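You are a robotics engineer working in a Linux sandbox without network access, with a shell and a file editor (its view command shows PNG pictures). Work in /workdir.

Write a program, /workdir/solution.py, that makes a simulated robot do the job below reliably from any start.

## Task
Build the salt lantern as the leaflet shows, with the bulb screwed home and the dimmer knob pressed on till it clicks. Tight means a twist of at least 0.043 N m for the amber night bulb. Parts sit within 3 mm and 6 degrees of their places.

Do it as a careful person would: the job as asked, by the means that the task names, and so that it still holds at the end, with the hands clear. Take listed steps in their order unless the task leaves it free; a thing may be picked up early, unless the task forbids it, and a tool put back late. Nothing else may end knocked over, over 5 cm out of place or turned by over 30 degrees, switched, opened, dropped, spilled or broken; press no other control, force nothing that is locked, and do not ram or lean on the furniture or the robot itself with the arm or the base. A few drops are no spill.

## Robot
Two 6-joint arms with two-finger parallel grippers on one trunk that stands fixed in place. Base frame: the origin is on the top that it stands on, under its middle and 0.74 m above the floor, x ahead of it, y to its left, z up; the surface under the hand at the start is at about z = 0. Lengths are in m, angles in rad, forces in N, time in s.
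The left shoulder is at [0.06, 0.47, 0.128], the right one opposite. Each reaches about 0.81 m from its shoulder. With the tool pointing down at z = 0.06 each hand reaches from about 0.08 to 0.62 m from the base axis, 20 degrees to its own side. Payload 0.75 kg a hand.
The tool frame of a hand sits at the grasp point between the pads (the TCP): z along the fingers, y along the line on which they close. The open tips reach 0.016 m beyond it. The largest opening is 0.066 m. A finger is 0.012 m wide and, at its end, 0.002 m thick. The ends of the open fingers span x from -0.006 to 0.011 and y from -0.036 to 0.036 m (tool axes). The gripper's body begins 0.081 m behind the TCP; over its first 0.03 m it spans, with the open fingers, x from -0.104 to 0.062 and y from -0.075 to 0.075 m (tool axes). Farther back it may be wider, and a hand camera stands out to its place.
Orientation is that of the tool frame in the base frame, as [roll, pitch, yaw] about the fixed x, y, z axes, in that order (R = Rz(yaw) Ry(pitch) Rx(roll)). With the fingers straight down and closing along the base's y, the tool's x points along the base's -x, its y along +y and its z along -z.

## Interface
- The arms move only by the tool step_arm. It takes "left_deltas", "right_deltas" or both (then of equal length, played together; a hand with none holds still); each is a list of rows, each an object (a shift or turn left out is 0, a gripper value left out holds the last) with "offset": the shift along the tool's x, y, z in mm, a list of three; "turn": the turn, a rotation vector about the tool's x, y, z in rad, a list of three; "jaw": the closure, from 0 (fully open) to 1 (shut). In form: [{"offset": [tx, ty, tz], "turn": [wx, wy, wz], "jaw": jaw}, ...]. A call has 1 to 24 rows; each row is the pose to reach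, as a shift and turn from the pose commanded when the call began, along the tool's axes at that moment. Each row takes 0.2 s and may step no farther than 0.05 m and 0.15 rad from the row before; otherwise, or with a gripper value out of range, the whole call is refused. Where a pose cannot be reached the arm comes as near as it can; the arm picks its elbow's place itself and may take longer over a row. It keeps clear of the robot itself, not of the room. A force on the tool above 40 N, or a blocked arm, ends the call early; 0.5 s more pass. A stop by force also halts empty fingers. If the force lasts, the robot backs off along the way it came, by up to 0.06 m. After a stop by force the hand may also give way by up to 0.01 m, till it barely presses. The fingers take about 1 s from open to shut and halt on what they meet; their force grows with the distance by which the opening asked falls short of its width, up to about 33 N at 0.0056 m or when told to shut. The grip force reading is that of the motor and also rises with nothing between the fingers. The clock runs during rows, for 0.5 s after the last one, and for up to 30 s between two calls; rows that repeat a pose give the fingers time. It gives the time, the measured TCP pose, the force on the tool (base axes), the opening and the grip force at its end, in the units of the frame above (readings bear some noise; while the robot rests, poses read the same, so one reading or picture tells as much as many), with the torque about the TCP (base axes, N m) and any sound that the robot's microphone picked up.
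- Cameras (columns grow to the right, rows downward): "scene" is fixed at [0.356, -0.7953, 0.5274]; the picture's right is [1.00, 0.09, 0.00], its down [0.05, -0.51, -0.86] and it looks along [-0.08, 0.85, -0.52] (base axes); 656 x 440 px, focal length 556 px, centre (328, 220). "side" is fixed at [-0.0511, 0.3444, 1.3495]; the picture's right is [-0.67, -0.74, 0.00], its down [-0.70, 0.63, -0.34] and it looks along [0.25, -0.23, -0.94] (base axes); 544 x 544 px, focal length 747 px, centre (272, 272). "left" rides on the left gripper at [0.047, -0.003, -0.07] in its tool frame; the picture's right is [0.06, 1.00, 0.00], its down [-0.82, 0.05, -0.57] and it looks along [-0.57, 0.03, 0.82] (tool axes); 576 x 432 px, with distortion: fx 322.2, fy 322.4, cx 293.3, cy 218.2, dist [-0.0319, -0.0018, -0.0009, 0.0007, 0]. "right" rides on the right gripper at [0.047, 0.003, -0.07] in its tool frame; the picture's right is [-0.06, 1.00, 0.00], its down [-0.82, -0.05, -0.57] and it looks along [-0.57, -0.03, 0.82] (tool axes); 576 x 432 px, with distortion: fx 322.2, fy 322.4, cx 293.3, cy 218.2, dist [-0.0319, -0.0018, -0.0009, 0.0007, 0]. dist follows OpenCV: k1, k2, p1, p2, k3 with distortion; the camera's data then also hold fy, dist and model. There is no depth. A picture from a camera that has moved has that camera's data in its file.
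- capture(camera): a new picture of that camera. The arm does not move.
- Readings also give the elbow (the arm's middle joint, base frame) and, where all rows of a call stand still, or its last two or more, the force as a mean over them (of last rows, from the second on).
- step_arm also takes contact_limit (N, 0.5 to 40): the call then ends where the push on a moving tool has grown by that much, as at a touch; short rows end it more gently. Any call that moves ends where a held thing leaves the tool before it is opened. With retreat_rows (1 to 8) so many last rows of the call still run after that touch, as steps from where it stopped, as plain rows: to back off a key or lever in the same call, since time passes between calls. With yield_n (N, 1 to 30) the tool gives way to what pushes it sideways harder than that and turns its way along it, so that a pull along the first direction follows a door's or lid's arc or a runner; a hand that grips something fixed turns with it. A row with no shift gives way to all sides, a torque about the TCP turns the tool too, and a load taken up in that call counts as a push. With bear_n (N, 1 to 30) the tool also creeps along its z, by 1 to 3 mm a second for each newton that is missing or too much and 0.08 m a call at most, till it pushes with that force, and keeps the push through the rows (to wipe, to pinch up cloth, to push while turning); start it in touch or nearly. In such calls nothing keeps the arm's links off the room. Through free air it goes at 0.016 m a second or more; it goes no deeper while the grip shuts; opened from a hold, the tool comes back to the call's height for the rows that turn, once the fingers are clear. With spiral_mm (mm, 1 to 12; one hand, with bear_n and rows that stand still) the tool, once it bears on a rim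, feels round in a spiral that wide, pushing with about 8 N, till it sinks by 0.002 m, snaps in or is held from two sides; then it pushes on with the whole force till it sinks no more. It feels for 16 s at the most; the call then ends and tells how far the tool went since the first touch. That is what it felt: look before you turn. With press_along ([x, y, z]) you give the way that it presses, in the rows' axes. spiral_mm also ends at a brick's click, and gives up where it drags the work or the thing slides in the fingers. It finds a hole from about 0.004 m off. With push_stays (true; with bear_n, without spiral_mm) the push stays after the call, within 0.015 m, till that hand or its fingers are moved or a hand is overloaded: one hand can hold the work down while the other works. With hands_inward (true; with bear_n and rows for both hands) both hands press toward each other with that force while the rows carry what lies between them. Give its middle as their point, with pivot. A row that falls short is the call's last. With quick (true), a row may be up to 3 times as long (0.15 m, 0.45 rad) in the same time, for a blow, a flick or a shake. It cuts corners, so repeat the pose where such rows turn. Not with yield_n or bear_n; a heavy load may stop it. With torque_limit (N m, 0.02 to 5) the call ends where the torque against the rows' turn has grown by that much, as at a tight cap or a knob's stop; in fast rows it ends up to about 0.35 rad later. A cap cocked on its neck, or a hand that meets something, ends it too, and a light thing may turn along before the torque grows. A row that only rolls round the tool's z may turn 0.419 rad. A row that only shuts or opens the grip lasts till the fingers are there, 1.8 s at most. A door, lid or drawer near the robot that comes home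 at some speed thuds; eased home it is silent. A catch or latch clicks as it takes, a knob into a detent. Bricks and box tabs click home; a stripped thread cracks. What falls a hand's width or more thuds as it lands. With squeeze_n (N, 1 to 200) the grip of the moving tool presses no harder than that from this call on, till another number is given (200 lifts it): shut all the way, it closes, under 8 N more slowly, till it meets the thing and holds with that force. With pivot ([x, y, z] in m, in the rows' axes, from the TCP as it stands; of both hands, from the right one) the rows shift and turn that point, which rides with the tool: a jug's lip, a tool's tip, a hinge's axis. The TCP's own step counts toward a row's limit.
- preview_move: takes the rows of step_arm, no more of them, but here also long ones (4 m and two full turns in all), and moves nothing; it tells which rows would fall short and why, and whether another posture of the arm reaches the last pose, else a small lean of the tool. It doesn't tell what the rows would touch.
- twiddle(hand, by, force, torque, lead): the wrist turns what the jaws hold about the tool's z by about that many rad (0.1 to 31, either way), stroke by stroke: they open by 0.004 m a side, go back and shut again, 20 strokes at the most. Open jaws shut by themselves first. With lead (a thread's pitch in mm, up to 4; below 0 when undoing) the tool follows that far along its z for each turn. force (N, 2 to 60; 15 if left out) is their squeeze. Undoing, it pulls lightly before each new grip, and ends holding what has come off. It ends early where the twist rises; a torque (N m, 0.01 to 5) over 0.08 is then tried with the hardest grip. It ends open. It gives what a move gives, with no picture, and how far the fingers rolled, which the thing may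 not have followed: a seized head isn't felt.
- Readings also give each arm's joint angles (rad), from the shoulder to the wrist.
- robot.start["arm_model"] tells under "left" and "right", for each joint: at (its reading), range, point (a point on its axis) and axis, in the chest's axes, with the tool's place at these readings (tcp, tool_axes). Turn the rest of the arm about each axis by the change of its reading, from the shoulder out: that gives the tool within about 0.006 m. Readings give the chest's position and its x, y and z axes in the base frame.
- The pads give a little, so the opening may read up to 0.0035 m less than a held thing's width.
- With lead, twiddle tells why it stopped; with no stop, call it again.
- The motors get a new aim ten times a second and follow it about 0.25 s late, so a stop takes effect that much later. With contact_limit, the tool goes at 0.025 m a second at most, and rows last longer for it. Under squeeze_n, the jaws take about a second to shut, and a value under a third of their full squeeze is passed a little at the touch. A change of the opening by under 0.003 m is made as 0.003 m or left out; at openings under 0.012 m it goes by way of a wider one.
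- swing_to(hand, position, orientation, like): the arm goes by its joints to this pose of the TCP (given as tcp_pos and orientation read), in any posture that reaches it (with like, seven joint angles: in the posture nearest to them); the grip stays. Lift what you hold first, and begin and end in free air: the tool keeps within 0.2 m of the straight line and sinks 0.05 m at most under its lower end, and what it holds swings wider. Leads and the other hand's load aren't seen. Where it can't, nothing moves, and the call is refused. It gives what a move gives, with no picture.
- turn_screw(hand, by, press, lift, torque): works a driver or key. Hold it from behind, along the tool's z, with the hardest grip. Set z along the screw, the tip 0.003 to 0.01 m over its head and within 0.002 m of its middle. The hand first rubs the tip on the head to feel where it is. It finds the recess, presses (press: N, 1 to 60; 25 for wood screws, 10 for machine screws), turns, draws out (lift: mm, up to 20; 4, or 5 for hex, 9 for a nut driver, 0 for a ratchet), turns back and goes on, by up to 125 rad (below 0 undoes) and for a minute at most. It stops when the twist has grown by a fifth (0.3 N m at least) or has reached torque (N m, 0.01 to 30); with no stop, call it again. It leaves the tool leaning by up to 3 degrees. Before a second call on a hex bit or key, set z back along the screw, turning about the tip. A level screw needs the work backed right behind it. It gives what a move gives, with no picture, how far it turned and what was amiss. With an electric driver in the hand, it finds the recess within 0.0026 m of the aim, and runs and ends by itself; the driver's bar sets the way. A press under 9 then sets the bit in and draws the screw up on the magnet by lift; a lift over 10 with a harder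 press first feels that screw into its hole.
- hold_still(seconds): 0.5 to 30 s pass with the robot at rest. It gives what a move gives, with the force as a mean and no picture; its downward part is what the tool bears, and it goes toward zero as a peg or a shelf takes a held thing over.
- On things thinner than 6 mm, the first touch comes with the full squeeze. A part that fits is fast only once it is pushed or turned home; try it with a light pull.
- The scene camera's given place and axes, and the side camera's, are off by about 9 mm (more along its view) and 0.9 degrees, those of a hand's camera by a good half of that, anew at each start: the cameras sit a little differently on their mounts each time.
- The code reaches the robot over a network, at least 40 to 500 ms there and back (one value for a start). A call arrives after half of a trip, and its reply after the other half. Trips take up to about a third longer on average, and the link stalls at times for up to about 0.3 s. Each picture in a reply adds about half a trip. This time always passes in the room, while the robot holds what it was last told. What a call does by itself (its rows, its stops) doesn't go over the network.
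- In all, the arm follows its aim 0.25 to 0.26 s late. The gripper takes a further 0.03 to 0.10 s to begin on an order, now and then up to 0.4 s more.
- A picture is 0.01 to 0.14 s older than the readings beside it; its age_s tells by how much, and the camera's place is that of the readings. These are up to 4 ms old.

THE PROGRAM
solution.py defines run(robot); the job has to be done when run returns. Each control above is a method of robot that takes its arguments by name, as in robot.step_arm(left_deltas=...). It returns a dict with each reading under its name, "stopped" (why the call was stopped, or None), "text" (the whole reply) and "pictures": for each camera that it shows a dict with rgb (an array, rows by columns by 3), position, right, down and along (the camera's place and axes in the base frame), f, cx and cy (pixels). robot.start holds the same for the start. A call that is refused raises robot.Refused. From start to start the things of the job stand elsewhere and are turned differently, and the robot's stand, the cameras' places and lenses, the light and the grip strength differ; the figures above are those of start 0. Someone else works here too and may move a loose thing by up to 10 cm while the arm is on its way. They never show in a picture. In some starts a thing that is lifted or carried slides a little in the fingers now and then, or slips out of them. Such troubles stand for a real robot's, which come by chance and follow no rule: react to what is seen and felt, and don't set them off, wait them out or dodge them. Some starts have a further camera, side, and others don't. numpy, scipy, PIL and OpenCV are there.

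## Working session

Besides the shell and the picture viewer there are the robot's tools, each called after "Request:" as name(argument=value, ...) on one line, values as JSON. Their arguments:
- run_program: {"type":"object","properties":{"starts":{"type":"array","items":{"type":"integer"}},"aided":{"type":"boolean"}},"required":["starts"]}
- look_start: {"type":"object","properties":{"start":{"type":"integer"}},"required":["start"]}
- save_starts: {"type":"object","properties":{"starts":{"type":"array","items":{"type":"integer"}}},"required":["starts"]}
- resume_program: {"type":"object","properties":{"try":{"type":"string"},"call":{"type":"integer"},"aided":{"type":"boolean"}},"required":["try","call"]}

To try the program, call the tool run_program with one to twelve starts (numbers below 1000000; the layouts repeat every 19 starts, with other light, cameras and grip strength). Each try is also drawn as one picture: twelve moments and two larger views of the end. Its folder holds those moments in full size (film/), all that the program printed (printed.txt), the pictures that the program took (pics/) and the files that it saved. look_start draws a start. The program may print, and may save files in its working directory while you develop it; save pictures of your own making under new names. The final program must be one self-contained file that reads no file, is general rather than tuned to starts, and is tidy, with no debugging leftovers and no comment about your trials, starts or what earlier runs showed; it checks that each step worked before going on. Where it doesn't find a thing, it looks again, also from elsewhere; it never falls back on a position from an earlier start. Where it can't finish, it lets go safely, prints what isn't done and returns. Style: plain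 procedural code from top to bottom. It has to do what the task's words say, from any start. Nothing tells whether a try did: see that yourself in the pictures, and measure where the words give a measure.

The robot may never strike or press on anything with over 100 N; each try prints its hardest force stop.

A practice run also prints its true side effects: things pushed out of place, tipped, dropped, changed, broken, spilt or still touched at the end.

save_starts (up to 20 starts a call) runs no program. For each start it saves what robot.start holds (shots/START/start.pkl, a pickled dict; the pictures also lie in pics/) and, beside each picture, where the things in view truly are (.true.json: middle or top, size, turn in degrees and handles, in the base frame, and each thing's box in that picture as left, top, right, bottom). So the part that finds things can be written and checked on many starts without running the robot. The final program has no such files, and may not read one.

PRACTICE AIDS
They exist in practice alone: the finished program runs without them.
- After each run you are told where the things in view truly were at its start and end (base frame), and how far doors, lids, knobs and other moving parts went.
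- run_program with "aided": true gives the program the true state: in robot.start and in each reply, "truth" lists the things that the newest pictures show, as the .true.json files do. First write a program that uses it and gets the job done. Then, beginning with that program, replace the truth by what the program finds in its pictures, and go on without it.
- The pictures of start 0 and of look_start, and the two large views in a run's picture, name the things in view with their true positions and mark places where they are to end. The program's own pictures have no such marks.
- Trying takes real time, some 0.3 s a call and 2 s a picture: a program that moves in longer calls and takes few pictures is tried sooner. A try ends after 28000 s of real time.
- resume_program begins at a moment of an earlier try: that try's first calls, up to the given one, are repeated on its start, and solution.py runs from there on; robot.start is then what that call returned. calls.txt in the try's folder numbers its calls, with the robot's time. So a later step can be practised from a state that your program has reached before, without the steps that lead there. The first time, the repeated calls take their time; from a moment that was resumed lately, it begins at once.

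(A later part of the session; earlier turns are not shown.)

```bash
cd /workdir; cat src/e_move.py src/f_see.py
```

```text
# ---------------------------------------------------------------- moving
# Friction makes each joint rest short of its aim, by its PLAY to either side. An arm keeps its 'goal' (the
# readings wanted), its 'aim' (what the motors were told), the 'lag' between them and the 'way' each joint last went.

PLAY = np.array([2.5, 11.0, 6.5, 1.5, 2.0, 2.0]) * 1e-3
RUN_UP = np.array([8.0, 14.0, 14.0, 12.0, 12.0, 14.0]) * 1e-3


def read_tool(reply, hand):
    return pose(reply[hand + '_tcp_pos'], Rotation.from_euler('xyz', reply[hand + '_orientation']).as_matrix())


def take_in(job, reply):
    job['reply'] = reply
    for hand in HANDS:
        job[hand]['q'] = joints_of(hand, read_tool(reply, hand))
        job[hand]['gap'] = reply[hand + '_finger_gap']
    place_arms(job)
    return reply


def lose_aim(job, hand):
    """After a call that ended by itself, the motors' aim is only roughly known."""
    arm = job[hand]
    arm.update(goal=arm['q'], aim=arm['q'], lag=np.zeros(6), way=np.zeros(6), lost=True)


def renew_aim(job, hand):
    """Makes the motors' aim known again, in free air."""
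    arm = job[hand]
    tool = links_of(hand, arm['q'])[2]
    lose_aim(job, hand)
    take_in(job, job['robot'].swing_to(hand=hand, position=tool[:3, 3].tolist(), like=job['reply'][hand + '_joint angles'],
                                       orientation=Rotation.from_matrix(tool[:3, :3]).as_euler('xyz').tolist()))
    arm['lost'] = False


def send(job, hand, aims, jaw=None, **options):
    """Plays joint aims as rows. Tells whether all of them ran."""
    arm = job[hand]
    for first in range(0, len(aims), 24):
        part = np.array(aims[first:first + 24])
        steps = inv(links_of(hand, arm['aim'])[2]) @ links_of(hand, part)[2]
        rows = [{'offset': (s[:3, 3] / MM).tolist(), 'turn': rotvec(s[:3, :3]).tolist()} for s in steps]
        if jaw is not None:
            rows[0]['jaw'] = float(jaw)
        reply = take_in(job, job['robot'].step_arm(**{hand + '_deltas': rows}, **options))
        arm['aim'] = part[-1]
        if reply['stopped']:
            lose_aim(job, hand)
            return False
    return True


def in_steps(hand, start, end, stride):
    """Joint angles from start to end, so close that the tool goes at most stride a step."""
    tools = links_of(hand, np.linspace(start, end, 9))[2]
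    moves = np.linalg.norm(np.diff(tools[:, :3, 3], axis=0), axis=1).max()
    turns = np.linalg.norm(rotvec(np.swapaxes(tools[:-1, :3, :3], 1, 2) @ tools[1:, :3, :3]), axis=1).max()
    return np.linspace(start, end, int(8 * max(moves / stride, turns / min(0.115, 5 * stride))) + 2)[1:]


def glide(job, hand, goals, stride=0.03, rest=1, free=True, **options):
    """Goes through these readings, making up for the joints' play. In free air it learns the lag at the end."""
    arm = job[hand]
    aims = []
    for goal in goals:
        way = np.where(np.abs(goal - arm['goal']) > 1e-3, np.sign(goal - arm['goal']), arm['way'])
        arm['lag'] = arm['lag'] + PLAY * (arm['way'] - way)
        steps = in_steps(hand, arm['goal'], goal, stride) - arm['lag']
        aims += list(in_steps(hand, aims[-1] if aims else arm['aim'], steps[0], 0.045)) + list(steps[1:])
        arm.update(way=way, goal=goal)
    done = send(job, hand, aims + aims[-1:] * rest, **options)
    if done and free:
        arm['lag'] = arm['q'] - arm['aim']
        if np.abs(arm['lag']).max() > 0.07:
            lose_aim(job, hand)
            return False
    return done


def slide(job, hand, target, stride=0.01, **options):
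    """Takes the tool straight to a true pose."""
    start = true_tool(job, hand, job[hand]['goal'])
    count = int(np.linalg.norm(target[:3, 3] - start[:3, 3]) / 0.02) + 1
    goals = joints_to(job, hand, np.array([blend(start, target, (k + 1) / count) for k in range(count)]))
    return glide(job, hand, goals, stride, **options)


def settle(job, hand, target, way=-UP, tip=(0, 0, 0), within=0.5 * MM, tries=6):
    """Comes to a true pose again and again from the same side, ready to go on along way, till the tip (a point in
    the tool's axes) is that near to its line. Gives the error that is left."""
    goal = joints_to(job, hand, target)
    behind = joints_to(job, hand, pose(-0.008 * np.asarray(way)) @ target)
    behind = behind + RUN_UP * np.where(behind >= goal - 1e-4, 1, -1)
    for attempt in range(tries):
        before = job[hand]['lag']
        glide(job, hand, [behind, behind, goal], rest=1)
        error = apply(true_tool(job, hand), tip) - apply(target, tip)
        along = error @ way
        if np.linalg.norm(error - along * way) < within * (1 + 0.15 * attempt) and abs(along) < 3 * within + 0.5 * MM:
            break
        if attempt:
            job[hand]['lag'] = (job[hand]['lag'] + before) / 2
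    return error


def set_jaw(job, hand, gap, **options):
    send(job, hand, [job[hand]['aim']] * 2, jaw=np.clip(1 - gap / WIDEST, 0, 1), **options)


# ---------------------------------------------------------------- keeping clear

def room_shape():
    return shape(solids=[block(0.3, 0, 3, 3, -1, 0), rod(0, 0, 0.05, 0, 0.05), block(-0.06, 0, 0.17, 0.09, 0, 0.6),
                         block(0.04, -0.47, 0.24, 0.21, 0, 0.025), block(0.04, 0.47, 0.24, 0.21, 0, 0.025)])


def obstacles(job, hand, without=()):
    """The solids of everything but this arm, what it holds and the things named."""
    scene, rows = job['scene'], []
    for name, f in scene.items():
        if f['form'] is not None and name not in without and kind_of(chain(scene, name)[-1]) != hand:
            T = world_of(scene, name)
            wider = 0.012 if kind_of(name) in HANDS else f.get('margin', 0.0)
            rows += [np.r_[apply(T, s[:3]), T[:3, :3].ravel(), s[3:6] + wider, s[6]] for s in f['form']['solids']]
    return np.array(rows)


def depth_to(solids, points):
    """The distance from each point to the nearest solid."""
    axes = solids[:, 3:12].reshape(-1, 3, 3)
    local = np.abs((points @ axes.transpose(1, 0, 2).reshape(3, -1)).reshape(len(points), -1, 3)
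                   - np.einsum('mi,mij->mj', solids[:, :3], axes))
    out = local - solids[:, 12:15]
    is_round = solids[:, 15] > 0
    out[:, is_round, 0] = np.hypot(local[:, is_round, 0], local[:, is_round, 1]) - solids[is_round, 12]
    out[:, is_round, 1] = -1
    return (np.sqrt((np.maximum(out, 0) ** 2).sum(2)) + np.minimum(out.max(2), 0)).min(1)


def load_balls(job, hand):
    """Balls that cover what the hand holds, in the tool's axes."""
    balls = [np.zeros((0, 4))]
    for f in job['scene'].values():
        if f['parent'] == hand and f['form'] is not None:
            solids = f['form']['solids']
            low, high = (solids[:, :3] - solids[:, 3:6]).min(0), (solids[:, :3] + solids[:, 3:6]).max(0)
            points = np.column_stack(grid_of(*[np.linspace(a, b, int((b - a) / 0.03) + 2) for a, b in zip(low, high)]))
            balls.append(np.c_[apply(f['at'], points), np.full(len(points), 0.004)])
    return np.vstack(balls)


def clearances(job, hand, q, solids, balls):
    """For each row of joint angles, how near the arm with these balls on its tool comes to the solids."""
    elbow, wrist, tool = true_links(job['fix'], hand, np.atleast_2d(q))
    limbs = np.stack([wrist + part * (elbow - wrist) for part in np.linspace(0.15, 1, 6)], 1)
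    points = np.concatenate([apply(tool, balls[:, :3]), limbs], 1)
    radii = np.r_[balls[:, 3], np.full(6, 0.045)]
    return (depth_to(solids, points.reshape(-1, 3)).reshape(len(points), -1) - radii).min(1)


def find_route(job, hand, goal):
    """Joint angles to go through that keep clear of everything, or None."""
    start = job[hand]['goal']
    solids = obstacles(job, hand)
    balls = np.vstack([hand_balls(job[hand]['gap']), load_balls(job, hand)])
    at_start, at_goal = clearances(job, hand, np.array([start, goal]), solids, balls)

    def is_free(a, b):
        steps = in_steps(hand, a, b, 0.015)
        tcp = links_of(hand, np.vstack([steps, start, goal]))[2][:, :3, 3]
        need = np.minimum(at_start + 0.25 * np.linalg.norm(tcp[:-2] - tcp[-2], axis=1),
                          at_goal + 0.25 * np.linalg.norm(tcp[:-2] - tcp[-1], axis=1))
        need = np.minimum(need - 0.002, 0.025)
        return all((clearances(job, hand, steps[k::4], solids, balls) > need[k::4]).all()
                   for k in range(min(4, len(steps))))

    def raised(q):
        tool = true_tool(job, hand, q)
        inward = unit((SHOULDER[hand] - tool[:3, 3]) * (1, 1, 0))
        ups = [joints_to(job, hand, pose(rise * (UP + part * inward)) @ tool)
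               for rise in (0.03, 0.07, 0.12, 0.18) for part in (0, 0.5, 1.2)]
        return [q] + [up for up in ups if np.isfinite(strain_of(up)) and is_free(q, up)]

    if is_free(start, goal):
        return [goal]
    pairs = [(a, b) for a in raised(start) for b in raised(goal)]
    pairs.sort(key=lambda p: np.abs(p[0] - start).sum() + np.abs(p[1] - goal).sum())
    for a, b in pairs[1:60]:
        if is_free(a, b):
            return [a, b, goal]
    for _ in range(200):
        a, b = pairs[job['dice'].integers(len(pairs))]
        via = (a + b) / 2 + job['dice'].normal((0, -0.3, 0, 0, 0, 0), 0.35)
        if np.isfinite(strain_of(via)) and is_free(a, via) and is_free(via, b):
            return [a, via, b, goal]
    return None


def travel(job, hand, goal, **options):
    """Goes round everything to these readings. Tells whether it got there."""
    for _ in range(2):
        if job[hand]['lost']:
            renew_aim(job, hand)
        route = find_route(job, hand, goal)
        if route is None:
            return False
        if glide(job, hand, route, rest=2, **options):
            return True
    return False
# ---------------------------------------------------------------- the hands' cameras

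def finger_shape(side):
    """The edges of a finger that its own camera sees; y counts from the pad's face."""
    tip, near, far, inner, outer = MM * np.array([(7.42, 2.21, 16), (7.42, 0, 16), (-2.32, 0, 16), (-26.12, 6.61, -50),
                                                  (14.79, 17.69, -20)]) * (1, side, 1)
    face = unit((1, 0, -1))
    return shape([edge(tip, outer, face, face, 0.1 * MM), edge(near, far, face, face, 0.1 * MM)[6:36:3],
                  edge(far, inner, face, face, 0.1 * MM)])


def fit_mount(shots, given):
    """Finds the camera's place on the hand from the outlines of the fingers in (view, gap) shots."""
    scene = {'mount': frame(given, doubt_of(3, 5.5, 0.4, 0.4))}
    for k, (_, gap) in enumerate(shots):
        scene[f'eye {k}'] = frame(np.eye(4), parent='mount')
        for side in (-1, 1):
            scene[f'finger {k} {side}'] = {**frame(shift(y=side * gap / 2), form=finger_shape(side)), 'only in': f'eye {k}'}
    views = {f'eye {k}': {**view, 'blind': np.zeros_like(view['blind'])} for k, (view, _) in enumerate(shots)}
    best = (0, given)
    offsets = np.column_stack(grid_of((0, -4, 4), (0, -4, 4), (0, -7, 7))) * MM
    for offset in offsets[np.argsort(np.linalg.norm(offsets, axis=1))]:
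        scene['mount']['at'] = given @ pose(offset)
        fit(scene, views, (14, 6, 3))
        support = np.mean([f['support'] for f in scene.values() if f['form'] is not None])
        best = max(best, (support, scene['mount']['at']), key=lambda pair: pair[0])
        if support > 0.85:
            break
    return best


def mask_fingers(view, mount, gap):
    outline = MM * np.array([(-30.4, 7.8, -62), (-2.3, 0, 16), (7.4, 0, 16), (7.4, 2.2, 16), (14.8, 17.7, -20),
                             (17, 19, -21), (17, 75, -21)]) + (0, gap / 2, 0)
    mask = np.zeros_like(view['blind'])
    for side in (-1, 1):
        pixels = project(view, apply(inv(mount), outline * (1, side, 1)))
        beyond = view['centre'][0] + 900 * side
        pixels = np.vstack([pixels, (beyond, pixels[-1, 1]), (beyond, 900), (pixels[0, 0], 900)])
        cv2.fillPoly(mask, [np.rint(pixels).astype(np.int32)], 1)
    view['blind'] = cv2.dilate(mask, np.ones((9, 9), np.uint8))
    return view


def take_view(job, hand):
    arm = job[hand]
    view = make_view(job['robot'].capture(camera=hand)['pictures'][hand])
    arm['q'] = joints_of(hand, view['given'] @ inv(arm['given mount']))
    arm['view'] = mask_fingers(view, arm['mount'], arm['gap'])
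    return view


# ---------------------------------------------------------------- looking

def copy_of(scene):
    return {name: dict(f) for name, f in scene.items()}


def evidence(f):
    """How much speaks for a fitted frame: its edge points that found a step, less some of those that did not."""
    return f['count'] * (f['support'] - 0.35)


def locate_hand(job, hand, view):
    """Finds the hand's camera among the known things and corrects the fix by it."""
    age_fix(job, hand)
    place_arms(job)
    eye, doubt = hand + ' eye', tool_doubt(job, hand)
    base = copy_of(job['scene'])
    for name, f in base.items():
        if chain(base, name)[-1] in HANDS or not f.get('landmark'):
            f.update(use=0, doubt=np.zeros(6))
    base[hand]['doubt'] = np.maximum(2 * doubt, doubt_of(3, 3, 1, 1))
    span = int(2.5 * view['focal'][0] * (doubt[3:5].max() + doubt[:2].max() / 0.25))
    guesses = [np.eye(4)]
    if span > 8:
        guesses = camera_guesses(base, eye, view, min(span, 48), min(3 * doubt[5], 7 * DEG), 5)
    tries = []
    for guess in guesses:
        scene = copy_of(base)
        scene[hand]['at'] = world_of(base, eye) @ guess @ inv(base[eye]['at'])
        fit(scene, {eye: view}, (12, 6, 3) if span > 8 else (7, 3))
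        tries.append(scene)
        if scene[eye]['support'] > 0.8:
            break
    scene = max(tries, key=lambda s: evidence(s[eye]))
    if scene[eye]['support'] < 0.5 or scene[eye]['count'] < 40:
        return False
    return correct_fix(job, hand, inv(scene['board']['at']) @ scene[hand]['at'], scene[hand]['spread'])


def refit(job, views, reaches=(6, 3)):
    """Fits all things to these pictures. A thing that is in sight but not where it was is marked 'missing'."""
    place_arms(job)
    scene = copy_of(job['scene'])
    for eye in views:
        scene[kind_of(eye)]['doubt'] = tool_doubt(job, kind_of(eye))
    fit(scene, views, reaches)
    for name, f in job['scene'].items():
        if f['use'] and f['form'] is not None:
            new = scene[name]
            f.update(count=new['count'], support=new['support'], spread=new['spread'])
            if new['count'] >= 12:
                f['missing'] = new['support'] < 0.45
                if f['doubt'].any() and not f['missing']:
                    f.update(at=new['at'], guess=new['at'],
                             doubt=np.where(f['doubt'] > 0, np.maximum(2 * np.sqrt(np.diag(new['spread'])), f['least']), 0))


def look(job, *hands):
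    views = {hand + ' eye': take_view(job, hand) for hand in hands}
    job['located'] = all([locate_hand(job, hand, views[hand + ' eye']) for hand in hands])
    refit(job, views)
    return views


def put(job, name, at, doubt, parent='board', least=None, landmark=False):
    """Enters a thing in the scene. Its doubt never sinks under the least, since it may shift between pictures."""
    job['scene'][name] = {**frame(at, doubt, SHAPES[kind_of(name)], parent), 'landmark': landmark, 'missing': False,
                          'least': np.zeros(6) + (doubt if least is None else least), 'count': 0, 'support': 0.0}


def share_seen(job, hand, camera, spots):
    """The share of the spots that this hand's camera would see from that pose."""
    view, scene = job[hand]['view'], job['scene']
    seen = apply(inv(camera), spots)
    keep = in_sight(view, project(view, seen), 15) & (seen[:, 2] > 0.03)
    for name, f in scene.items():
        if f['form'] is not None and keep.any() and kind_of(chain(scene, name)[-1]) != hand:
            back = inv(world_of(scene, name))
            keep[keep] = ~hidden_by(f['form']['solids'], apply(back, spots[keep]), apply(back, camera[:3, 3]), -MM)
    return keep.mean()


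def go_to_look(job, hand, spots, distances, heights, bearings=None, avoid=()):
    """Takes the hand to where its camera sees most of the spots. Distances, heights (angles above the level) and
    bearings (of the line of sight) are listed best first; avoid lists camera places that were tried before."""
    spots = np.atleast_2d(spots)
    arm = job[hand]
    around = np.arange(-9, 9) * 20 * DEG
    far, high, bearing, roll = grid_of(distances, heights, around if bearings is None else bearings, around)
    cost = sum(0.25 * np.argmax(values[:, None] == np.array(listed), 1) for values, listed in ((far, distances), (high, heights)))
    axes = spun(bearing, 2) @ spun(np.pi / 2 + high, 1) @ spun(roll, 2)
    cameras = pose(spots.mean(0) - far[:, None] * axes[:, :, 2], axes @ spun(-0.27, 0))
    q = joints_to(job, hand, cameras @ inv(arm['mount']))
    cost = cost + strain_of(q) + 0.12 * np.abs(q - arm['q']).sum(1)
    for place in avoid:
        cost += 3 * (np.linalg.norm(cameras[:, :3, 3] - place, axis=1) < 0.5 * far)
    solids, balls = obstacles(job, hand), np.vstack([hand_balls(arm['gap']), load_balls(job, hand)])
    good = []
    for i in np.argsort(cost)[:500]:
        if not np.isfinite(cost[i]) or (len(good) > 2 and cost[i] > sorted(good)[1][0]):
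            break
        if clearances(job, hand, q[i], solids, balls)[0] > 0.02:
            good.append((cost[i] + 5 * (1 - share_seen(job, hand, cameras[i], spots)), i))
    return any(travel(job, hand, q[i]) for _, i in sorted(good)[:3])


# ---------------------------------------------------------------- finding the board and the plinth

def top_marks(form, highest=1.0, most=150):
    rows = form['edges']
    rows = rows[(rows[:, 8] > 0.9) & (rows[:, 2] <= highest)]
    return rows[::len(rows) // most + 1]


def stock_board(job, at):
    job['fix'][48:] = at[0, 3], at[1, 3], yaw_of(at)
    put(job, 'board', at, 0.0, None, landmark=True)
    for k, place in enumerate(POSTS_AT):
        put(job, f'post {k}', shift(*place, MAT_TOP), doubt_of(1, 0, 0.15, 1.5), least=doubt_of(0.3, 0, 0.1, 0.5), landmark=True)
    for k, place in enumerate(TILES_AT):
        put(job, f'tile {k}', shift(*place, MAT_TOP), doubt_of(1, 0, 0.15, 0.7), least=doubt_of(0.3, 0, 0.1, 0.3), landmark=True)
    put(job, 'roof', shift(*ROOF_AT), doubt_of(1.5, 0, 0, 1), least=doubt_of(0.5, 0, 0, 0.3), landmark=True)


def find_board(job, hand, view):
    eye, tries = hand + ' eye', []
    camera = world_of(job['scene'], eye)
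    for at in search(view, camera, top_marks(SHAPES['board'], most=400), 0.0, np.arange(-12, 13, 2) * DEG,
                     (0.2, 0.48, -0.22, 0.28), 6, 5):
        trial = {**job, 'scene': copy_of(job['scene']), 'fix': job['fix'].copy()}
        del trial['scene']['unknown']
        stock_board(trial, at)
        scene = trial['scene']
        scene[hand]['doubt'] = doubt_of(15, 15, 4, 4)
        uses = {name: f['use'] for name, f in scene.items()}
        for reaches, low_only in (((14, 8), True), ((12, 6, 3), False)):
            for name, f in scene.items():
                f['use'] = uses[name] * (name == 'board' or not low_only)
            fit(scene, {eye: view}, reaches)
        tries.append(scene)
        if scene[eye]['support'] > 0.75 and scene[eye]['count'] > 300:
            break
    scene = max(tries, key=lambda s: evidence(s[eye]))
    if scene[eye]['support'] < 0.6 or scene[eye]['count'] < 200:
        return False
    del job['scene']['unknown']
    stock_board(job, scene['board']['at'])
    correct_fix(job, hand, inv(scene['board']['at']) @ scene[hand]['at'], scene[hand]['spread'])
    place_arms(job)
    return True


def try_poses(job, views, name, poses, doubt, reaches=(10, 5, 3)):
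    """Fits one thing from each of these poses (in the world's axes). Gives the fitted frames, best first."""
    base = copy_of(job['scene'])
    for other, f in base.items():
        f.update(use=f['use'] * (name in chain(base, other)), doubt=np.zeros(6))
    parent = base[name]['parent'] if name in base else 'board'
    tries = []
    for at in poses:
        scene = {**copy_of(base), name: frame(inv(world_of(base, parent)) @ at, doubt, SHAPES[kind_of(name)], parent)}
        fit(scene, views, reaches)
        tries.append(scene[name])
    return sorted(tries, key=evidence, reverse=True)


def find_plinth(job, hand, view):
    poses = search(view, world_of(job['scene'], hand + ' eye'), top_marks(SHAPES['plinth'], 0.01), MAT_TOP + PLINTH_HIGH,
                   np.arange(0, 360, 3) * DEG, (0.12, 0.52, -0.25, 0.32), 6)
    views, doubt = {hand + ' eye': view}, doubt_of(6, 0.3, 0.1, 4)
    at = job['scene']['board']['at'] @ try_poses(job, views, 'plinth', poses, doubt)[0]['at']
    best, second = try_poses(job, views, 'plinth', [at @ turn(z=k * np.pi / 2) for k in range(4)], doubt, (4, 3))[:2]
    if best['support'] < 0.65 or best['count'] < 110 or evidence(best) < evidence(second) + 15:
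        return False
    put(job, 'plinth', best['at'], doubt_of(1.2, 0.1, 0.05, 0.6), landmark=True)
    return True


def new_job(robot):
    job = {'robot': robot, 'dice': np.random.default_rng(0), 'fix': np.zeros(51),
           'spread': np.diag(np.r_[ARM_DOUBT, ARM_DOUBT, 0.1, 0.1, 0.2] ** 2),
           'scene': {'room': frame(np.eye(4), form=room_shape(), use=0),
                     'unknown': frame(np.eye(4), use=0, form=shape(solids=[block(0.3, 0, 0.6, 1.0, 0, 0.14),
                                                                           block(0.72, 0, 0.4, 0.9, 0, 0.27)]))}}
    for hand in HANDS:
        view = make_view(robot.start['pictures'][hand])
        mount = inv(read_tool(robot.start, hand)) @ view['given']
        job[hand] = {'given mount': mount, 'mount': mount, 'view': view}
    take_in(job, robot.start)
    for hand in HANDS:
        job[hand]['seen at'] = job[hand]['q']
        lose_aim(job, hand)
    return job


def park(job, hand):
    side = np.sign(SHOULDER[hand][1])
    goal = joints_of(hand, pose((0.27, 0.42 * side, 0.27), spun(170 * DEG, 1)))
    return np.abs(goal - job[hand]['q']).max() < 0.1 or travel(job, hand, goal)


def on_board(job, *points):
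    return apply(job['scene']['board']['at'], np.array(points, float))


def calibrate_camera(job, hand):
    arm, shots = job[hand], []
    for gap in (0.024, WIDEST):
        set_jaw(job, hand, gap)
        shots.append((take_view(job, hand), arm['gap']))
    support, arm['mount'] = fit_mount(shots, arm['given mount'])
    mask_fingers(arm['view'], arm['mount'], arm['gap'])
    place_arms(job)
    return support > 0.75
```

```bash
cd /workdir; cat src/g_find.py src/h_grip.py dev/harness.py dev/e1.py tools/build.py tools/rr.py
```

```text
# ---------------------------------------------------------------- finding the loose parts

LOOSE = ('dome', 'reflector', 'bulb', 'knob')
LYING = shift(-0.030, 0, 0.013) @ turn(y=np.pi / 2)
TABLE = (-0.02, 0.66, -0.58, 0.45)


def loose_marks(name):
    """The outline of a part from above, over the place where it rests."""
    if name == 'bulb':
        side = [(z - 0.030, r) for r, z in BULB_GLASS]
        return pit(side + [(x, -y) for x, y in reversed(side)], 0.013, 3 * MM)
    rings = {'dome': [(0.018, 0.027, 40)], 'knob': [(0.016, 0.0125, 24)],
             'reflector': [(0.012, 0.026, 40), (0.012, 0.022, 20), (0.004, 0.011, 20)]}[name]
    return np.vstack([circle(0, 0, *ring) for ring in rings])


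def hue_share(view, camera, name, at):
    """The share of a part's patch in the picture that has its colour: salmon for the dome, else yellow."""
    pixels = project(view, apply(inv(camera) @ at, SHAPES[name]['turned'][0][0]))
    patch = np.zeros_like(view['blind'])
    cv2.fillConvexPoly(patch, cv2.convexHull(np.int32(np.rint(np.clip(pixels, -999, 999)))), 1)
    red, green, blue = np.log(view['image'][(cv2.erode(patch, None) > 0) & (view['blind'] == 0)] + 6).T
    if not len(red):
        return 0.0
    salmon = (red - green > 0.28) & (green - blue < 1.6 * (red - green))
    return np.mean(salmon if name == 'dome' else (green - blue > 0.42) & ~salmon)


def resting(job, name, at):
    """A pose found for a part, set down on what lies under it, and the doubt about that."""
    scene = job['scene']
    middle = apply(at, (0, 0, 0.030 if name == 'bulb' else 0))
    x, y, _ = apply(inv(scene['board']['at']), middle)
    inside = min(0.140 - abs(x), 0.420 - abs(y))
    level = MAT_TOP if inside > 0 else 0.0
    if 'plinth' in scene:
        x, y, _ = apply(inv(world_of(scene, 'plinth')), middle)
        if abs(x) < 0.082 and abs(y + 0.018) < 0.1:
            level, inside = MAT_TOP + PLINTH_HIGH, 1.0
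    astride = -0.030 < inside < 0.008
    if name == 'bulb':
        return (flat(*middle[:2], level, np.arctan2(at[1, 2], at[0, 2])) @ LYING,
                np.array([(3 if astride else 0.7) * MM, 5 * MM, 5 * MM, 15 * DEG, (8 if astride else 2) * DEG, 0]))
    if astride:
        return shift(*middle[:2], 0.004), doubt_of(5, 2, 7, 0)
    return shift(*middle[:2], level), doubt_of(5, 0.5, 1, 0)


def is_taken(job, name, point):
    """Whether another known thing fills this place."""
    scene = job['scene']
    solids = obstacles(job, None, [n for n in scene if n in (name, 'room', 'leaflet') or scene[n].get('missing')])
    return depth_to(solids, point[None])[0] < 0.003


def spot_part(job, hand, view, name, area=TABLE):
    """Looks for a loose part in a picture; gives its fitted frame or None."""
    eye = hand + ' eye'
    camera, board = world_of(job['scene'], eye), job['scene']['board']['at']
    yaws = np.arange(0, 360, 7.5) * DEG if name == 'bulb' else [0.0]
    found = []
    for place in search(view, camera, loose_marks(name), 0.004, yaws, area, 10, cell=1.5 * MM):
        at, doubt = resting(job, name, place @ LYING if name == 'bulb' else place)
        middle = apply(at, (0, 0, 0.036 if name == 'bulb' else 0.009))
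        if hue_share(view, camera, name, at) > 0.3 and not is_taken(job, name, middle):
            f = try_poses(job, {eye: view}, name, [at], doubt, (6, 4, 3))[0]
            f['hue'] = hue_share(view, camera, name, board @ f['at'])
            if f['support'] > 0.68 and f['hue'] > 0.55 and f['count'] > {'knob': 30}.get(name, 45):
                found.append(f)
    return max(found, key=lambda f: f['support'] + 0.5 * f['hue'], default=None)


def note_part(job, name, f):
    put(job, name, f['at'], f['doubt'], least=np.minimum(f['doubt'], doubt_of(2, 1, 3, 0)))


def find_leaflet(job, hand, view):
    """The leaflet leans beyond the mat. Its lower edge and the feet of its sides tell where."""
    board = job['scene']['board']['at']
    poses = board @ flat(*grid_of(np.arange(0.145, 0.2, 0.004), np.arange(-0.15, 0.15, 0.004), [0.0], np.arange(-4, 5, 1) * DEG))
    rows = SHAPES['leaflet']['edges'][::2]
    seen = inv(world_of(job['scene'], hand + ' eye')) @ poses
    pixels = project(view, apply(seen, rows[:, :3]))
    way = project(view, apply(seen, rows[:, :3] + MM * rows[:, 3:6])) - pixels
    scores = edge_score(view, pixels, way[..., ::-1] * (1, -1), 5)
    picks = best_few(scores, poses[:, :3, 3], 0.02, 4)
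    best = try_poses(job, {hand + ' eye': view}, 'leaflet', poses[picks], doubt_of(5, 0, 0, 1.5))[0]
    return best if best['support'] > 0.5 and best['count'] > 40 else None


def patch(x0, x1, y0, y1, z=0.01):
    return np.column_stack(grid_of(np.linspace(x0, x1, 4), np.linspace(y0, y1, 4), [z]))


def is_known(job, name):
    return name in job['scene'] and not job['scene'][name]['missing']


def look_over(job, hand, spots, names, avoid):
    """Looks down on the spots from a new place and enters those of the named things that it finds."""
    if not go_to_look(job, hand, spots, (0.36, 0.31, 0.41), np.array([78, 66, 55]) * DEG, avoid=avoid):
        return
    view = look(job, hand)[hand + ' eye']
    avoid.append(world_of(job['scene'], hand + ' eye')[:3, 3])
    for name in names:
        if name == 'plinth' and not is_known(job, name):
            find_plinth(job, hand, view)
        elif not is_known(job, name):
            found = spot_part(job, hand, view, name)
            if found:
                note_part(job, name, found)


def find_things(job, names, first=None):
    """Searches the table, beginning round the point first, till the named things are known."""
    board = job['scene']['board']['at']
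    patches = [patch(-0.14, 0.12, -0.12, 0.12), patch(-0.24, 0.06, -0.43, -0.17), patch(-0.04, 0.24, -0.45, -0.2),
               patch(-0.29, -0.1, -0.2, 0.1), patch(0.05, 0.22, -0.28, -0.05), patch(-0.29, -0.08, 0.0, 0.3),
               patch(-0.1, 0.2, 0.05, 0.4)]
    patches = [apply(board, p) for p in patches]
    if first is not None:
        patches = [patch(-0.11, 0.11, -0.11, 0.11) + first * (1, 1, 0)] * 2 + patches
    avoid = []
    for spots in patches * 2:
        if all(is_known(job, name) for name in names):
            break
        hand = 'right' if spots[:, 1].mean() < 0.13 else 'left'
        park(job, OTHER[hand])
        look_over(job, hand, spots, names, avoid)
    return all(is_known(job, name) for name in names)


def survey(job):
    """Calibrates the cameras and finds the board, the leaflet, the plinth and the loose parts."""
    scene = job['scene']
    for hand in HANDS:
        renew_aim(job, hand)
        if not calibrate_camera(job, hand):
            park(job, hand)
            calibrate_camera(job, hand)
    park(job, 'left')
    avoid = []
    for y in (-0.1, -0.05, -0.18, 0.0, -0.1):
        if find_board(job, 'right', job['right']['view']):
            break
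        go_to_look(job, 'right', patch(0.22, 0.44, y - 0.1, y + 0.1), (0.38, 0.34), np.array([80, 70]) * DEG, avoid=avoid)
        take_view(job, 'right')
        place_arms(job)
        avoid.append(world_of(scene, 'right eye')[:3, 3])
    else:
        return False
    put(job, 'leaflet', shift(0.160), 0.0)
    scene['leaflet'].update(use=0, margin=0.005, form=leaflet_shape(0.33))
    avoid = []
    for _ in range(2):
        go_to_look(job, 'right', on_board(job, *patch(-0.05, 0.24, -0.26, 0.05, 0.03)), (0.38, 0.34), np.array([70, 60]) * DEG,
                   np.arange(-1, 4) * 20 * DEG, avoid)
        view = look(job, 'right')['right eye']
        avoid.append(world_of(scene, 'right eye')[:3, 3])
        found = find_leaflet(job, 'right', view)
        if found:
            scene['leaflet'].update(at=found['at'], form=SHAPES['leaflet'])
            break
    return find_things(job, ('plinth',) + LOOSE)
# ---------------------------------------------------------------- choosing a grip

PAD = np.array([0.002, 0.0, 0.008])
DOWN = np.diag([-1.0, 1.0, -1.0])
WIDTH = {'knob': 0.026, 'reflector': 0.052, 'bulb': 0.026, 'post': 0.026, 'tile': 0.012, 'roof': 0.0515, 'dome': 0.054}
OPENING = {'knob': 0.046, 'reflector': WIDEST, 'bulb': 0.046, 'post': 0.044, 'tile': 0.030, 'roof': 0.063, 'dome': WIDEST}
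ROUND = flat(0.0, 0.0, 0.0, np.arange(24) * 15 * DEG)


def grip(point, bearing, tilt):
    """The tool's pose, in a part's axes, with the pads at the point. With tilt above 0 the camera is uppermost."""
    return pose(point, spun(bearing, 2) @ DOWN @ spun(tilt * DEG, 1)) @ pose(-PAD)


def grips_of(kind):
    """Pairs of a cost and a grip."""
    if kind in ('knob', 'reflector', 'dome'):
        high = {'knob': 0.011, 'reflector': 0.0105, 'dome': 0.016}[kind]
        return [((t / 25) ** 2, grip((0, 0, high + abs(t) * 0.02 * MM), 0, t)) for t in range(-40, 41, 10)]
    if kind == 'bulb':
        return [(((abs(t) - 45) / 25) ** 2, grip((0, 0, 0.037), 0, t)) for t in range(-85, 86, 10) if abs(t) > 20]
    if kind == 'post':
        return [((t / 30) ** 2, grip(spun(k * np.pi / 2, 2) @ (0, 0, POST_HIGH - 0.016) + (-0.004, 0, 0) * np.array(k % 2 == 0)
                                     + (0, 0.004, 0) * np.array(k % 2 == 1), k * np.pi / 2, t))
                for k in range(4) for t in range(-50, 51, 10)]
    if kind == 'tile':
        return [((t / 30) ** 2, grip((0, 0, TILE_HIGH - 0.016), side * np.pi / 2, t))
                for side in (-1, 1) for t in range(-40, 41, 10)]
    return [((t / 20) ** 2, turn(z=k * np.pi / 2) @ grip((0, 0.0473, 0.0095), side, t))
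            for k in range(4) for side in (0, np.pi) for t in range(-30, 31, 10)]


def reach_cost(job, hand, tools, rise):
    """The strain of tool poses together with that of the same poses raised."""
    low, high = joints_to(job, hand, tools), joints_to(job, hand, shift(z=rise) @ tools)
    return strain_of(low) + 0.5 * strain_of(high) + np.where(np.abs(low - high).max(-1) > 0.3 + 8 * rise, np.inf, 0)


def cheapest_clear(job, hand, tools, costs, rise, solids, balls, limit=np.inf):
    """Of these tool poses, the cost and index of the best one that the hand can come down to without touching."""
    best = (limit, None)
    for i in np.argsort(costs):
        if costs[i] >= best[0]:
            break
        way = np.array([tools[i], shift(z=0.006) @ tools[i], shift(z=rise / 2) @ tools[i], shift(z=rise) @ tools[i],
                        tools[i] @ shift(z=-0.02), tools[i] @ shift(z=-0.04)])
        room = clearances(job, hand, joints_to(job, hand, way), solids, balls)
        total = costs[i] + 4 * max(0, 1 - room[1:].min() / 0.009) ** 2
        if room.min() > 0 and total < best[0]:
            best = (total, i)
    return best


def fixed_obstacles(job, hand, name):
    return obstacles(job, hand, [n for n in job['scene'] if n == name or kind_of(chain(job['scene'], n)[-1]) in HANDS])


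def plan_grip(job, name, seats, rise, grips=None, hands=HANDS):
    """The cost, hand and grip that take a part from where it is to one of the seats (poses in the world's axes).
    The grip is in the part's axes."""
    kind, at = kind_of(name), world_of(job['scene'], name)
    lying = kind == 'bulb' and lean_of(at) > 45 * DEG
    spins = ROUND[::12] if lying else ROUND if kind in LOOSE else ROUND[:1]
    base, poses = (np.array(column) for column in zip(*(grips or grips_of(kind))))
    best = (np.inf, None, None)
    for hand in hands:
        solids, balls = fixed_obstacles(job, hand, name), hand_balls(OPENING[kind])
        takes, puts = at @ spins @ poses[:, None], seats @ poses[:, None]
        take_costs, put_costs = reach_cost(job, hand, takes, 0.03), reach_cost(job, hand, puts, rise)
        least = base + take_costs.min(1) + put_costs.min(1)
        for g in np.argsort(least):
            if least[g] >= best[0]:
                break
            take, i = cheapest_clear(job, hand, takes[g], take_costs[g], 0.03, solids, balls)
            if i is not None:
                total, j = cheapest_clear(job, hand, puts[g], base[g] + take + put_costs[g], rise, solids, balls, best[0])
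                if j is not None:
                    best = (total, hand, spins[i] @ poses[g])
    return best


def plan_seat(job, name, seats, rise):
    """The index of the seat that suits the grip on a held part best, or None."""
    hand = job['scene'][name]['parent']
    tools = seats @ inv(job['scene'][name]['at'])
    return cheapest_clear(job, hand, tools, reach_cost(job, hand, tools, rise), rise, fixed_obstacles(job, hand, name),
                          hand_balls(min(WIDEST, job[hand]['gap'] + 0.012)))[1]


def seats_of(kind, k=0):
    """Where a part belongs, in the plinth's axes, in all its equal turns; and the height over that at which it first
    meets what takes it."""
    quarter = turn(z=k * np.pi / 2)
    roof = POST_HIGH - HOLE_DEEP
    return {'knob': (shift(y=SHAFT_AT) @ ROUND, SHAFT_HIGH),
            'reflector': (ROUND, SOCKET_HIGH),
            'bulb': (shift(z=SOCKET_HIGH - 0.012) @ ROUND, 0.012),
            'post': (quarter @ shift(POST_REACH, -POST_REACH, -HOLE_DEEP) @ ROUND[:1], HOLE_DEEP),
            'tile': (quarter @ shift(0.0562) @ ROUND[::12], roof),
            'roof': (shift(z=roof) @ ROUND[::6], 0.010),
            'dome': (shift(z=roof + ROOF_HIGH - 0.0045) @ ROUND, 0.0045)}[kind]
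import pickle,time,traceback,copy,os,sys
np.set_printoptions(precision=1,suppress=True,linewidth=200)
DEV={'n':0,'calls':[],'looks':[],'marks':{},'log':[],'t0':time.time()}
SIX=np.array([1e3,1e3,1e3,1/DEG,1/DEG,1/DEG])
def log(*a):
    DEV['log'].append(f"[{DEV['n']}] "+' '.join(f'{x:.2f}' if isinstance(x,(float,np.floating)) else str(x) for x in a))
def slim(job):
    j={k:v for k,v in job.items() if k not in('robot','reply')}
    for h in HANDS: j[h]={**j[h],'view':{k:v for k,v in j[h]['view'].items() if k in('focal','centre','dist')}}
    j['scene']={n:{**f,'form':'kit' if f['form'] is SHAPES.get(kind_of(n),0) else f['form']} for n,f in j['scene'].items()}
    return pickle.dumps(j)
def unslim(b,robot=None):
    job=pickle.loads(b);job['robot']=robot
    for n,f in job['scene'].items():
        if isinstance(f['form'],str): f['form']=SHAPES[kind_of(n)]
    for h in HANDS:
        job[h]['view']['blind']=np.zeros((432,576),np.uint8);mask_fingers(job[h]['view'],job[h]['mount'],job[h]['gap'])
    return job
class Proxy:
    def __init__(s,r): s.r=r;s.start=r.start;s.Refused=r.Refused
    def __getattr__(s,name):
        def call(**kw):
            try: out=getattr(s.r,name)(**kw)
            except s.Refused as e: log('REFUSED',name,e);raise
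            DEV['n']+=1
            keep={k:v for k,v in out.items() if k!='pictures'};keep['pictures']={c:{k:v for k,v in p.items() if k!='rgb'} for c,p in out.get('pictures',{}).items()}
            for c,p in out.get('pictures',{}).items(): keep['pictures'][c]['png']=cv2.imencode('.png',np.asarray(p['rgb']),[cv2.IMWRITE_PNG_COMPRESSION,1])[1]
            DEV['calls'].append((DEV['n'],name,kw,keep))
            if out.get('truth'): DEV['truth']=out['truth']
            if name!='capture':
                extra=[l for l in out['text'].split('\n') if not l.startswith(('time:','left_','right_','chest ','left joints allow','right joints allow')) and l.strip()]
                if extra or out['stopped']: log('SAYS',name,out['stopped'],' | '.join(extra)[:400])
            return out
        return call
def mark(job,label):
    DEV['marks'][label]=(DEV['n'],slim(job));log('MARK',label,'cpu',time.process_time(),'wall',time.time()-DEV['t0'])
def resume(robot,run,label):
    n,b=pickle.load(open(f'/workdir/runs/{run}/marks.pkl','rb'))[label];job=unslim(b,robot);DEV['n']=n
    job['reply']=robot.start
    return job
_look=look
def look(job,*hands):
    before=slim(job);views=_look(job,*hands);DEV['looks'].append((DEV['n'],hands,before,slim(job)))
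    log('look',hands,job['located'],' '.join(f"{n.replace(' ','')}:{f['support']:.2f}/{f['count']}" for n,f in job['scene'].items() if f.get('count',0)>=12 and(f['support']<0.8 or n in('board','plinth') or f['parent'] in HANDS)))
    return views
_correct=correct_fix
def correct_fix(job,hand,seen,spread):
    d=six_of(inv(over_board(job['fix'],hand,job[hand]['q']))@seen)*SIX;ok=_correct(job,hand,seen,spread)
    if not ok or DEV.get('verbose'): log('fix',hand,ok,d.round(2).tolist())
    return ok
_run=globals().get('run')
def run(robot):
    try: (globals().get('experiment') or _run)(Proxy(robot))
    except Exception: log(traceback.format_exc());print(traceback.format_exc()[-700:])
    finally:
        log('END cpu',time.process_time())
        open('log.txt','w').write('\n'.join(DEV['log'])+'\n');pickle.dump(DEV['marks'],open('marks.pkl','wb'))
        pickle.dump({k:DEV[k] for k in('calls','looks')},open('log.pkl','wb'))
def experiment(robot):
    DEV['verbose']=1
    job=new_job(robot)
    for h in HANDS:
        renew_aim(job,h);log('lag',h,(job[h]['q']-job[h]['aim'])*1e3);log('mount',calibrate_camera(job,h),six_of(inv(job[h]['given mount'])@job[h]['mount'])*SIX)
    log('park',park(job,'left'))
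    u=job['scene'].pop('unknown');ok=find_board(job,'right',job['right']['view']);log('board',ok)
    tr={t['name'].split()[-1]:t for t in robot.start['truth']};b=tr['board'];B=flat(*b['centre'][:2],0,b['yaw']*DEG+np.pi/2)
    t=tr['leaflet'];put(job,'leaflet',inv(B)@flat(*t['centre'][:2],0,t['yaw']*DEG+np.pi/2)@shift(-.0965),doubt_of(3,0,0,1))
    for n in('knob','reflector','dome'):
        if n in tr: t=tr[n];put(job,n,inv(B)@shift(*t['centre'][:2],t['foot_top_z'][0]),0);job['scene'][n]['use']=0
    log('go',go_to_look(job,'right',on_board(job,(-.1,-.1,.03),(.1,-.1,.03),(-.1,.1,.03),(.1,.1,.03)),(.36,.32),(70*DEG,60*DEG)))
    v=look(job,'right')['right eye'];log('plinth',find_plinth(job,'right',v))
    log('go',go_to_look(job,'right',on_board(job,(-.25,-.4,.0),(.15,-.4,.0),(-.25,-.15,.0),(.15,-.15,.0)),(.42,.36),(75*DEG,65*DEG)))
    look(job,'right')
    for n in('knob','reflector','dome','bulb'):
        if n not in tr: continue
        p=apply(inv(B),tr[n]['centre'])
        for hs in((80,70),(35,40,45),(20,25,30)):
            ok=go_to_look(job,'right',on_board(job,p+(0,0,.012)),(.15,.17,.2),np.array(hs)*DEG);log('go',n,hs,ok,'lag',job['right']['lag']*1e3)
            if ok: look(job,'right')
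    park(job,'right')
    for hs in((70,60),(45,50),(35,30)):
        log('go',go_to_look(job,'left',on_board(job,(-.05,-.05,.035),(.05,.05,.035),(-.05,.05,.035),(.05,-.05,.035)),(.25,.3),np.array(hs)*DEG));look(job,'left')
    log('board',job['fix'][48:]*[1e3,1e3,57],six_of(B)*SIX)
import sys,glob
parts=[open(f).read().rstrip('\n') for f in sorted(glob.glob('/workdir/src/[a-z]_*.py'))]
if len(sys.argv)>1: parts+=[open(f'/workdir/dev/{n}.py').read() for n in ['harness']+sys.argv[1:]]
open('/workdir/solution.py','w').write('\n\n\n'.join(parts)+'\n')
compile(open('/workdir/solution.py').read(),'solution.py','exec')
"""offline access to a harness run"""
import sys;sys.path.insert(0,'/workdir/tools')
import lib,glob,pickle,cv2,numpy as np
from mont import mont
import dbg
M=lib.load(sorted(glob.glob('/workdir/src/[a-z]_*.py'))+['/workdir/dev/harness.py']);globals().update({k:v for k,v in M.__dict__.items() if k[0]!='_'})
def load(run):
    return pickle.load(open(glob.glob(f'/workdir/runs/{run}*')[0]+'/log.pkl','rb'))
def picture(D,n):
    c=[c for c in D['calls'] if c[0]==n][0];(h,p),=c[3]['pictures'].items()
    return h,{**p,'rgb':cv2.imdecode(p['png'],1)}
def at_look(D,n,after=True):
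    n,hands,a,b=[l for l in D['looks'] if l[0]>=n][0];job=unslim(b if after else a);views={}
    for k,h in enumerate(hands):
        h,p=picture(D,n-len(hands)+1+k);v=make_view(p);job[h]['view']=mask_fingers(v,job[h]['mount'],job[h]['gap']);views[h+' eye']=v
        job[h]['q']=joints_of(h,v['given']@inv(job[h]['given mount']))
    place_arms(job)
    return job,views
def show(run,ns,cols=2,scale=1.3,crop=None,dots=True,out='v/a.png'):
    D=load(run);ims=[];lab=[]
    for n in ns or [l[0] for l in D['looks']]:
        job,views=at_look(D,n)
        for e,v in views.items():
            a=dbg.draw(M,job['scene'] if dots else {e:frame(np.eye(4))},e,v,scale)
            if crop: a=a[int(crop[1]*scale):int(crop[3]*scale),int(crop[0]*scale):int(crop[2]*scale)]
            ims.append(a);lab.append(f'{n} {e}')
    mont(ims,cols,1,out,lab)
if __name__=='__main__':
    import argparse;p=argparse.ArgumentParser();p.add_argument('run');p.add_argument('ns',type=int,nargs='*');p.add_argument('-c',type=int,default=2);p.add_argument('-s',type=float,default=1.2);p.add_argument('-x',type=int,nargs=4);p.add_argument('-n',action='store_true');a=p.parse_args()
    show(a.run,a.ns,a.c,a.s,a.x,not a.n)
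```

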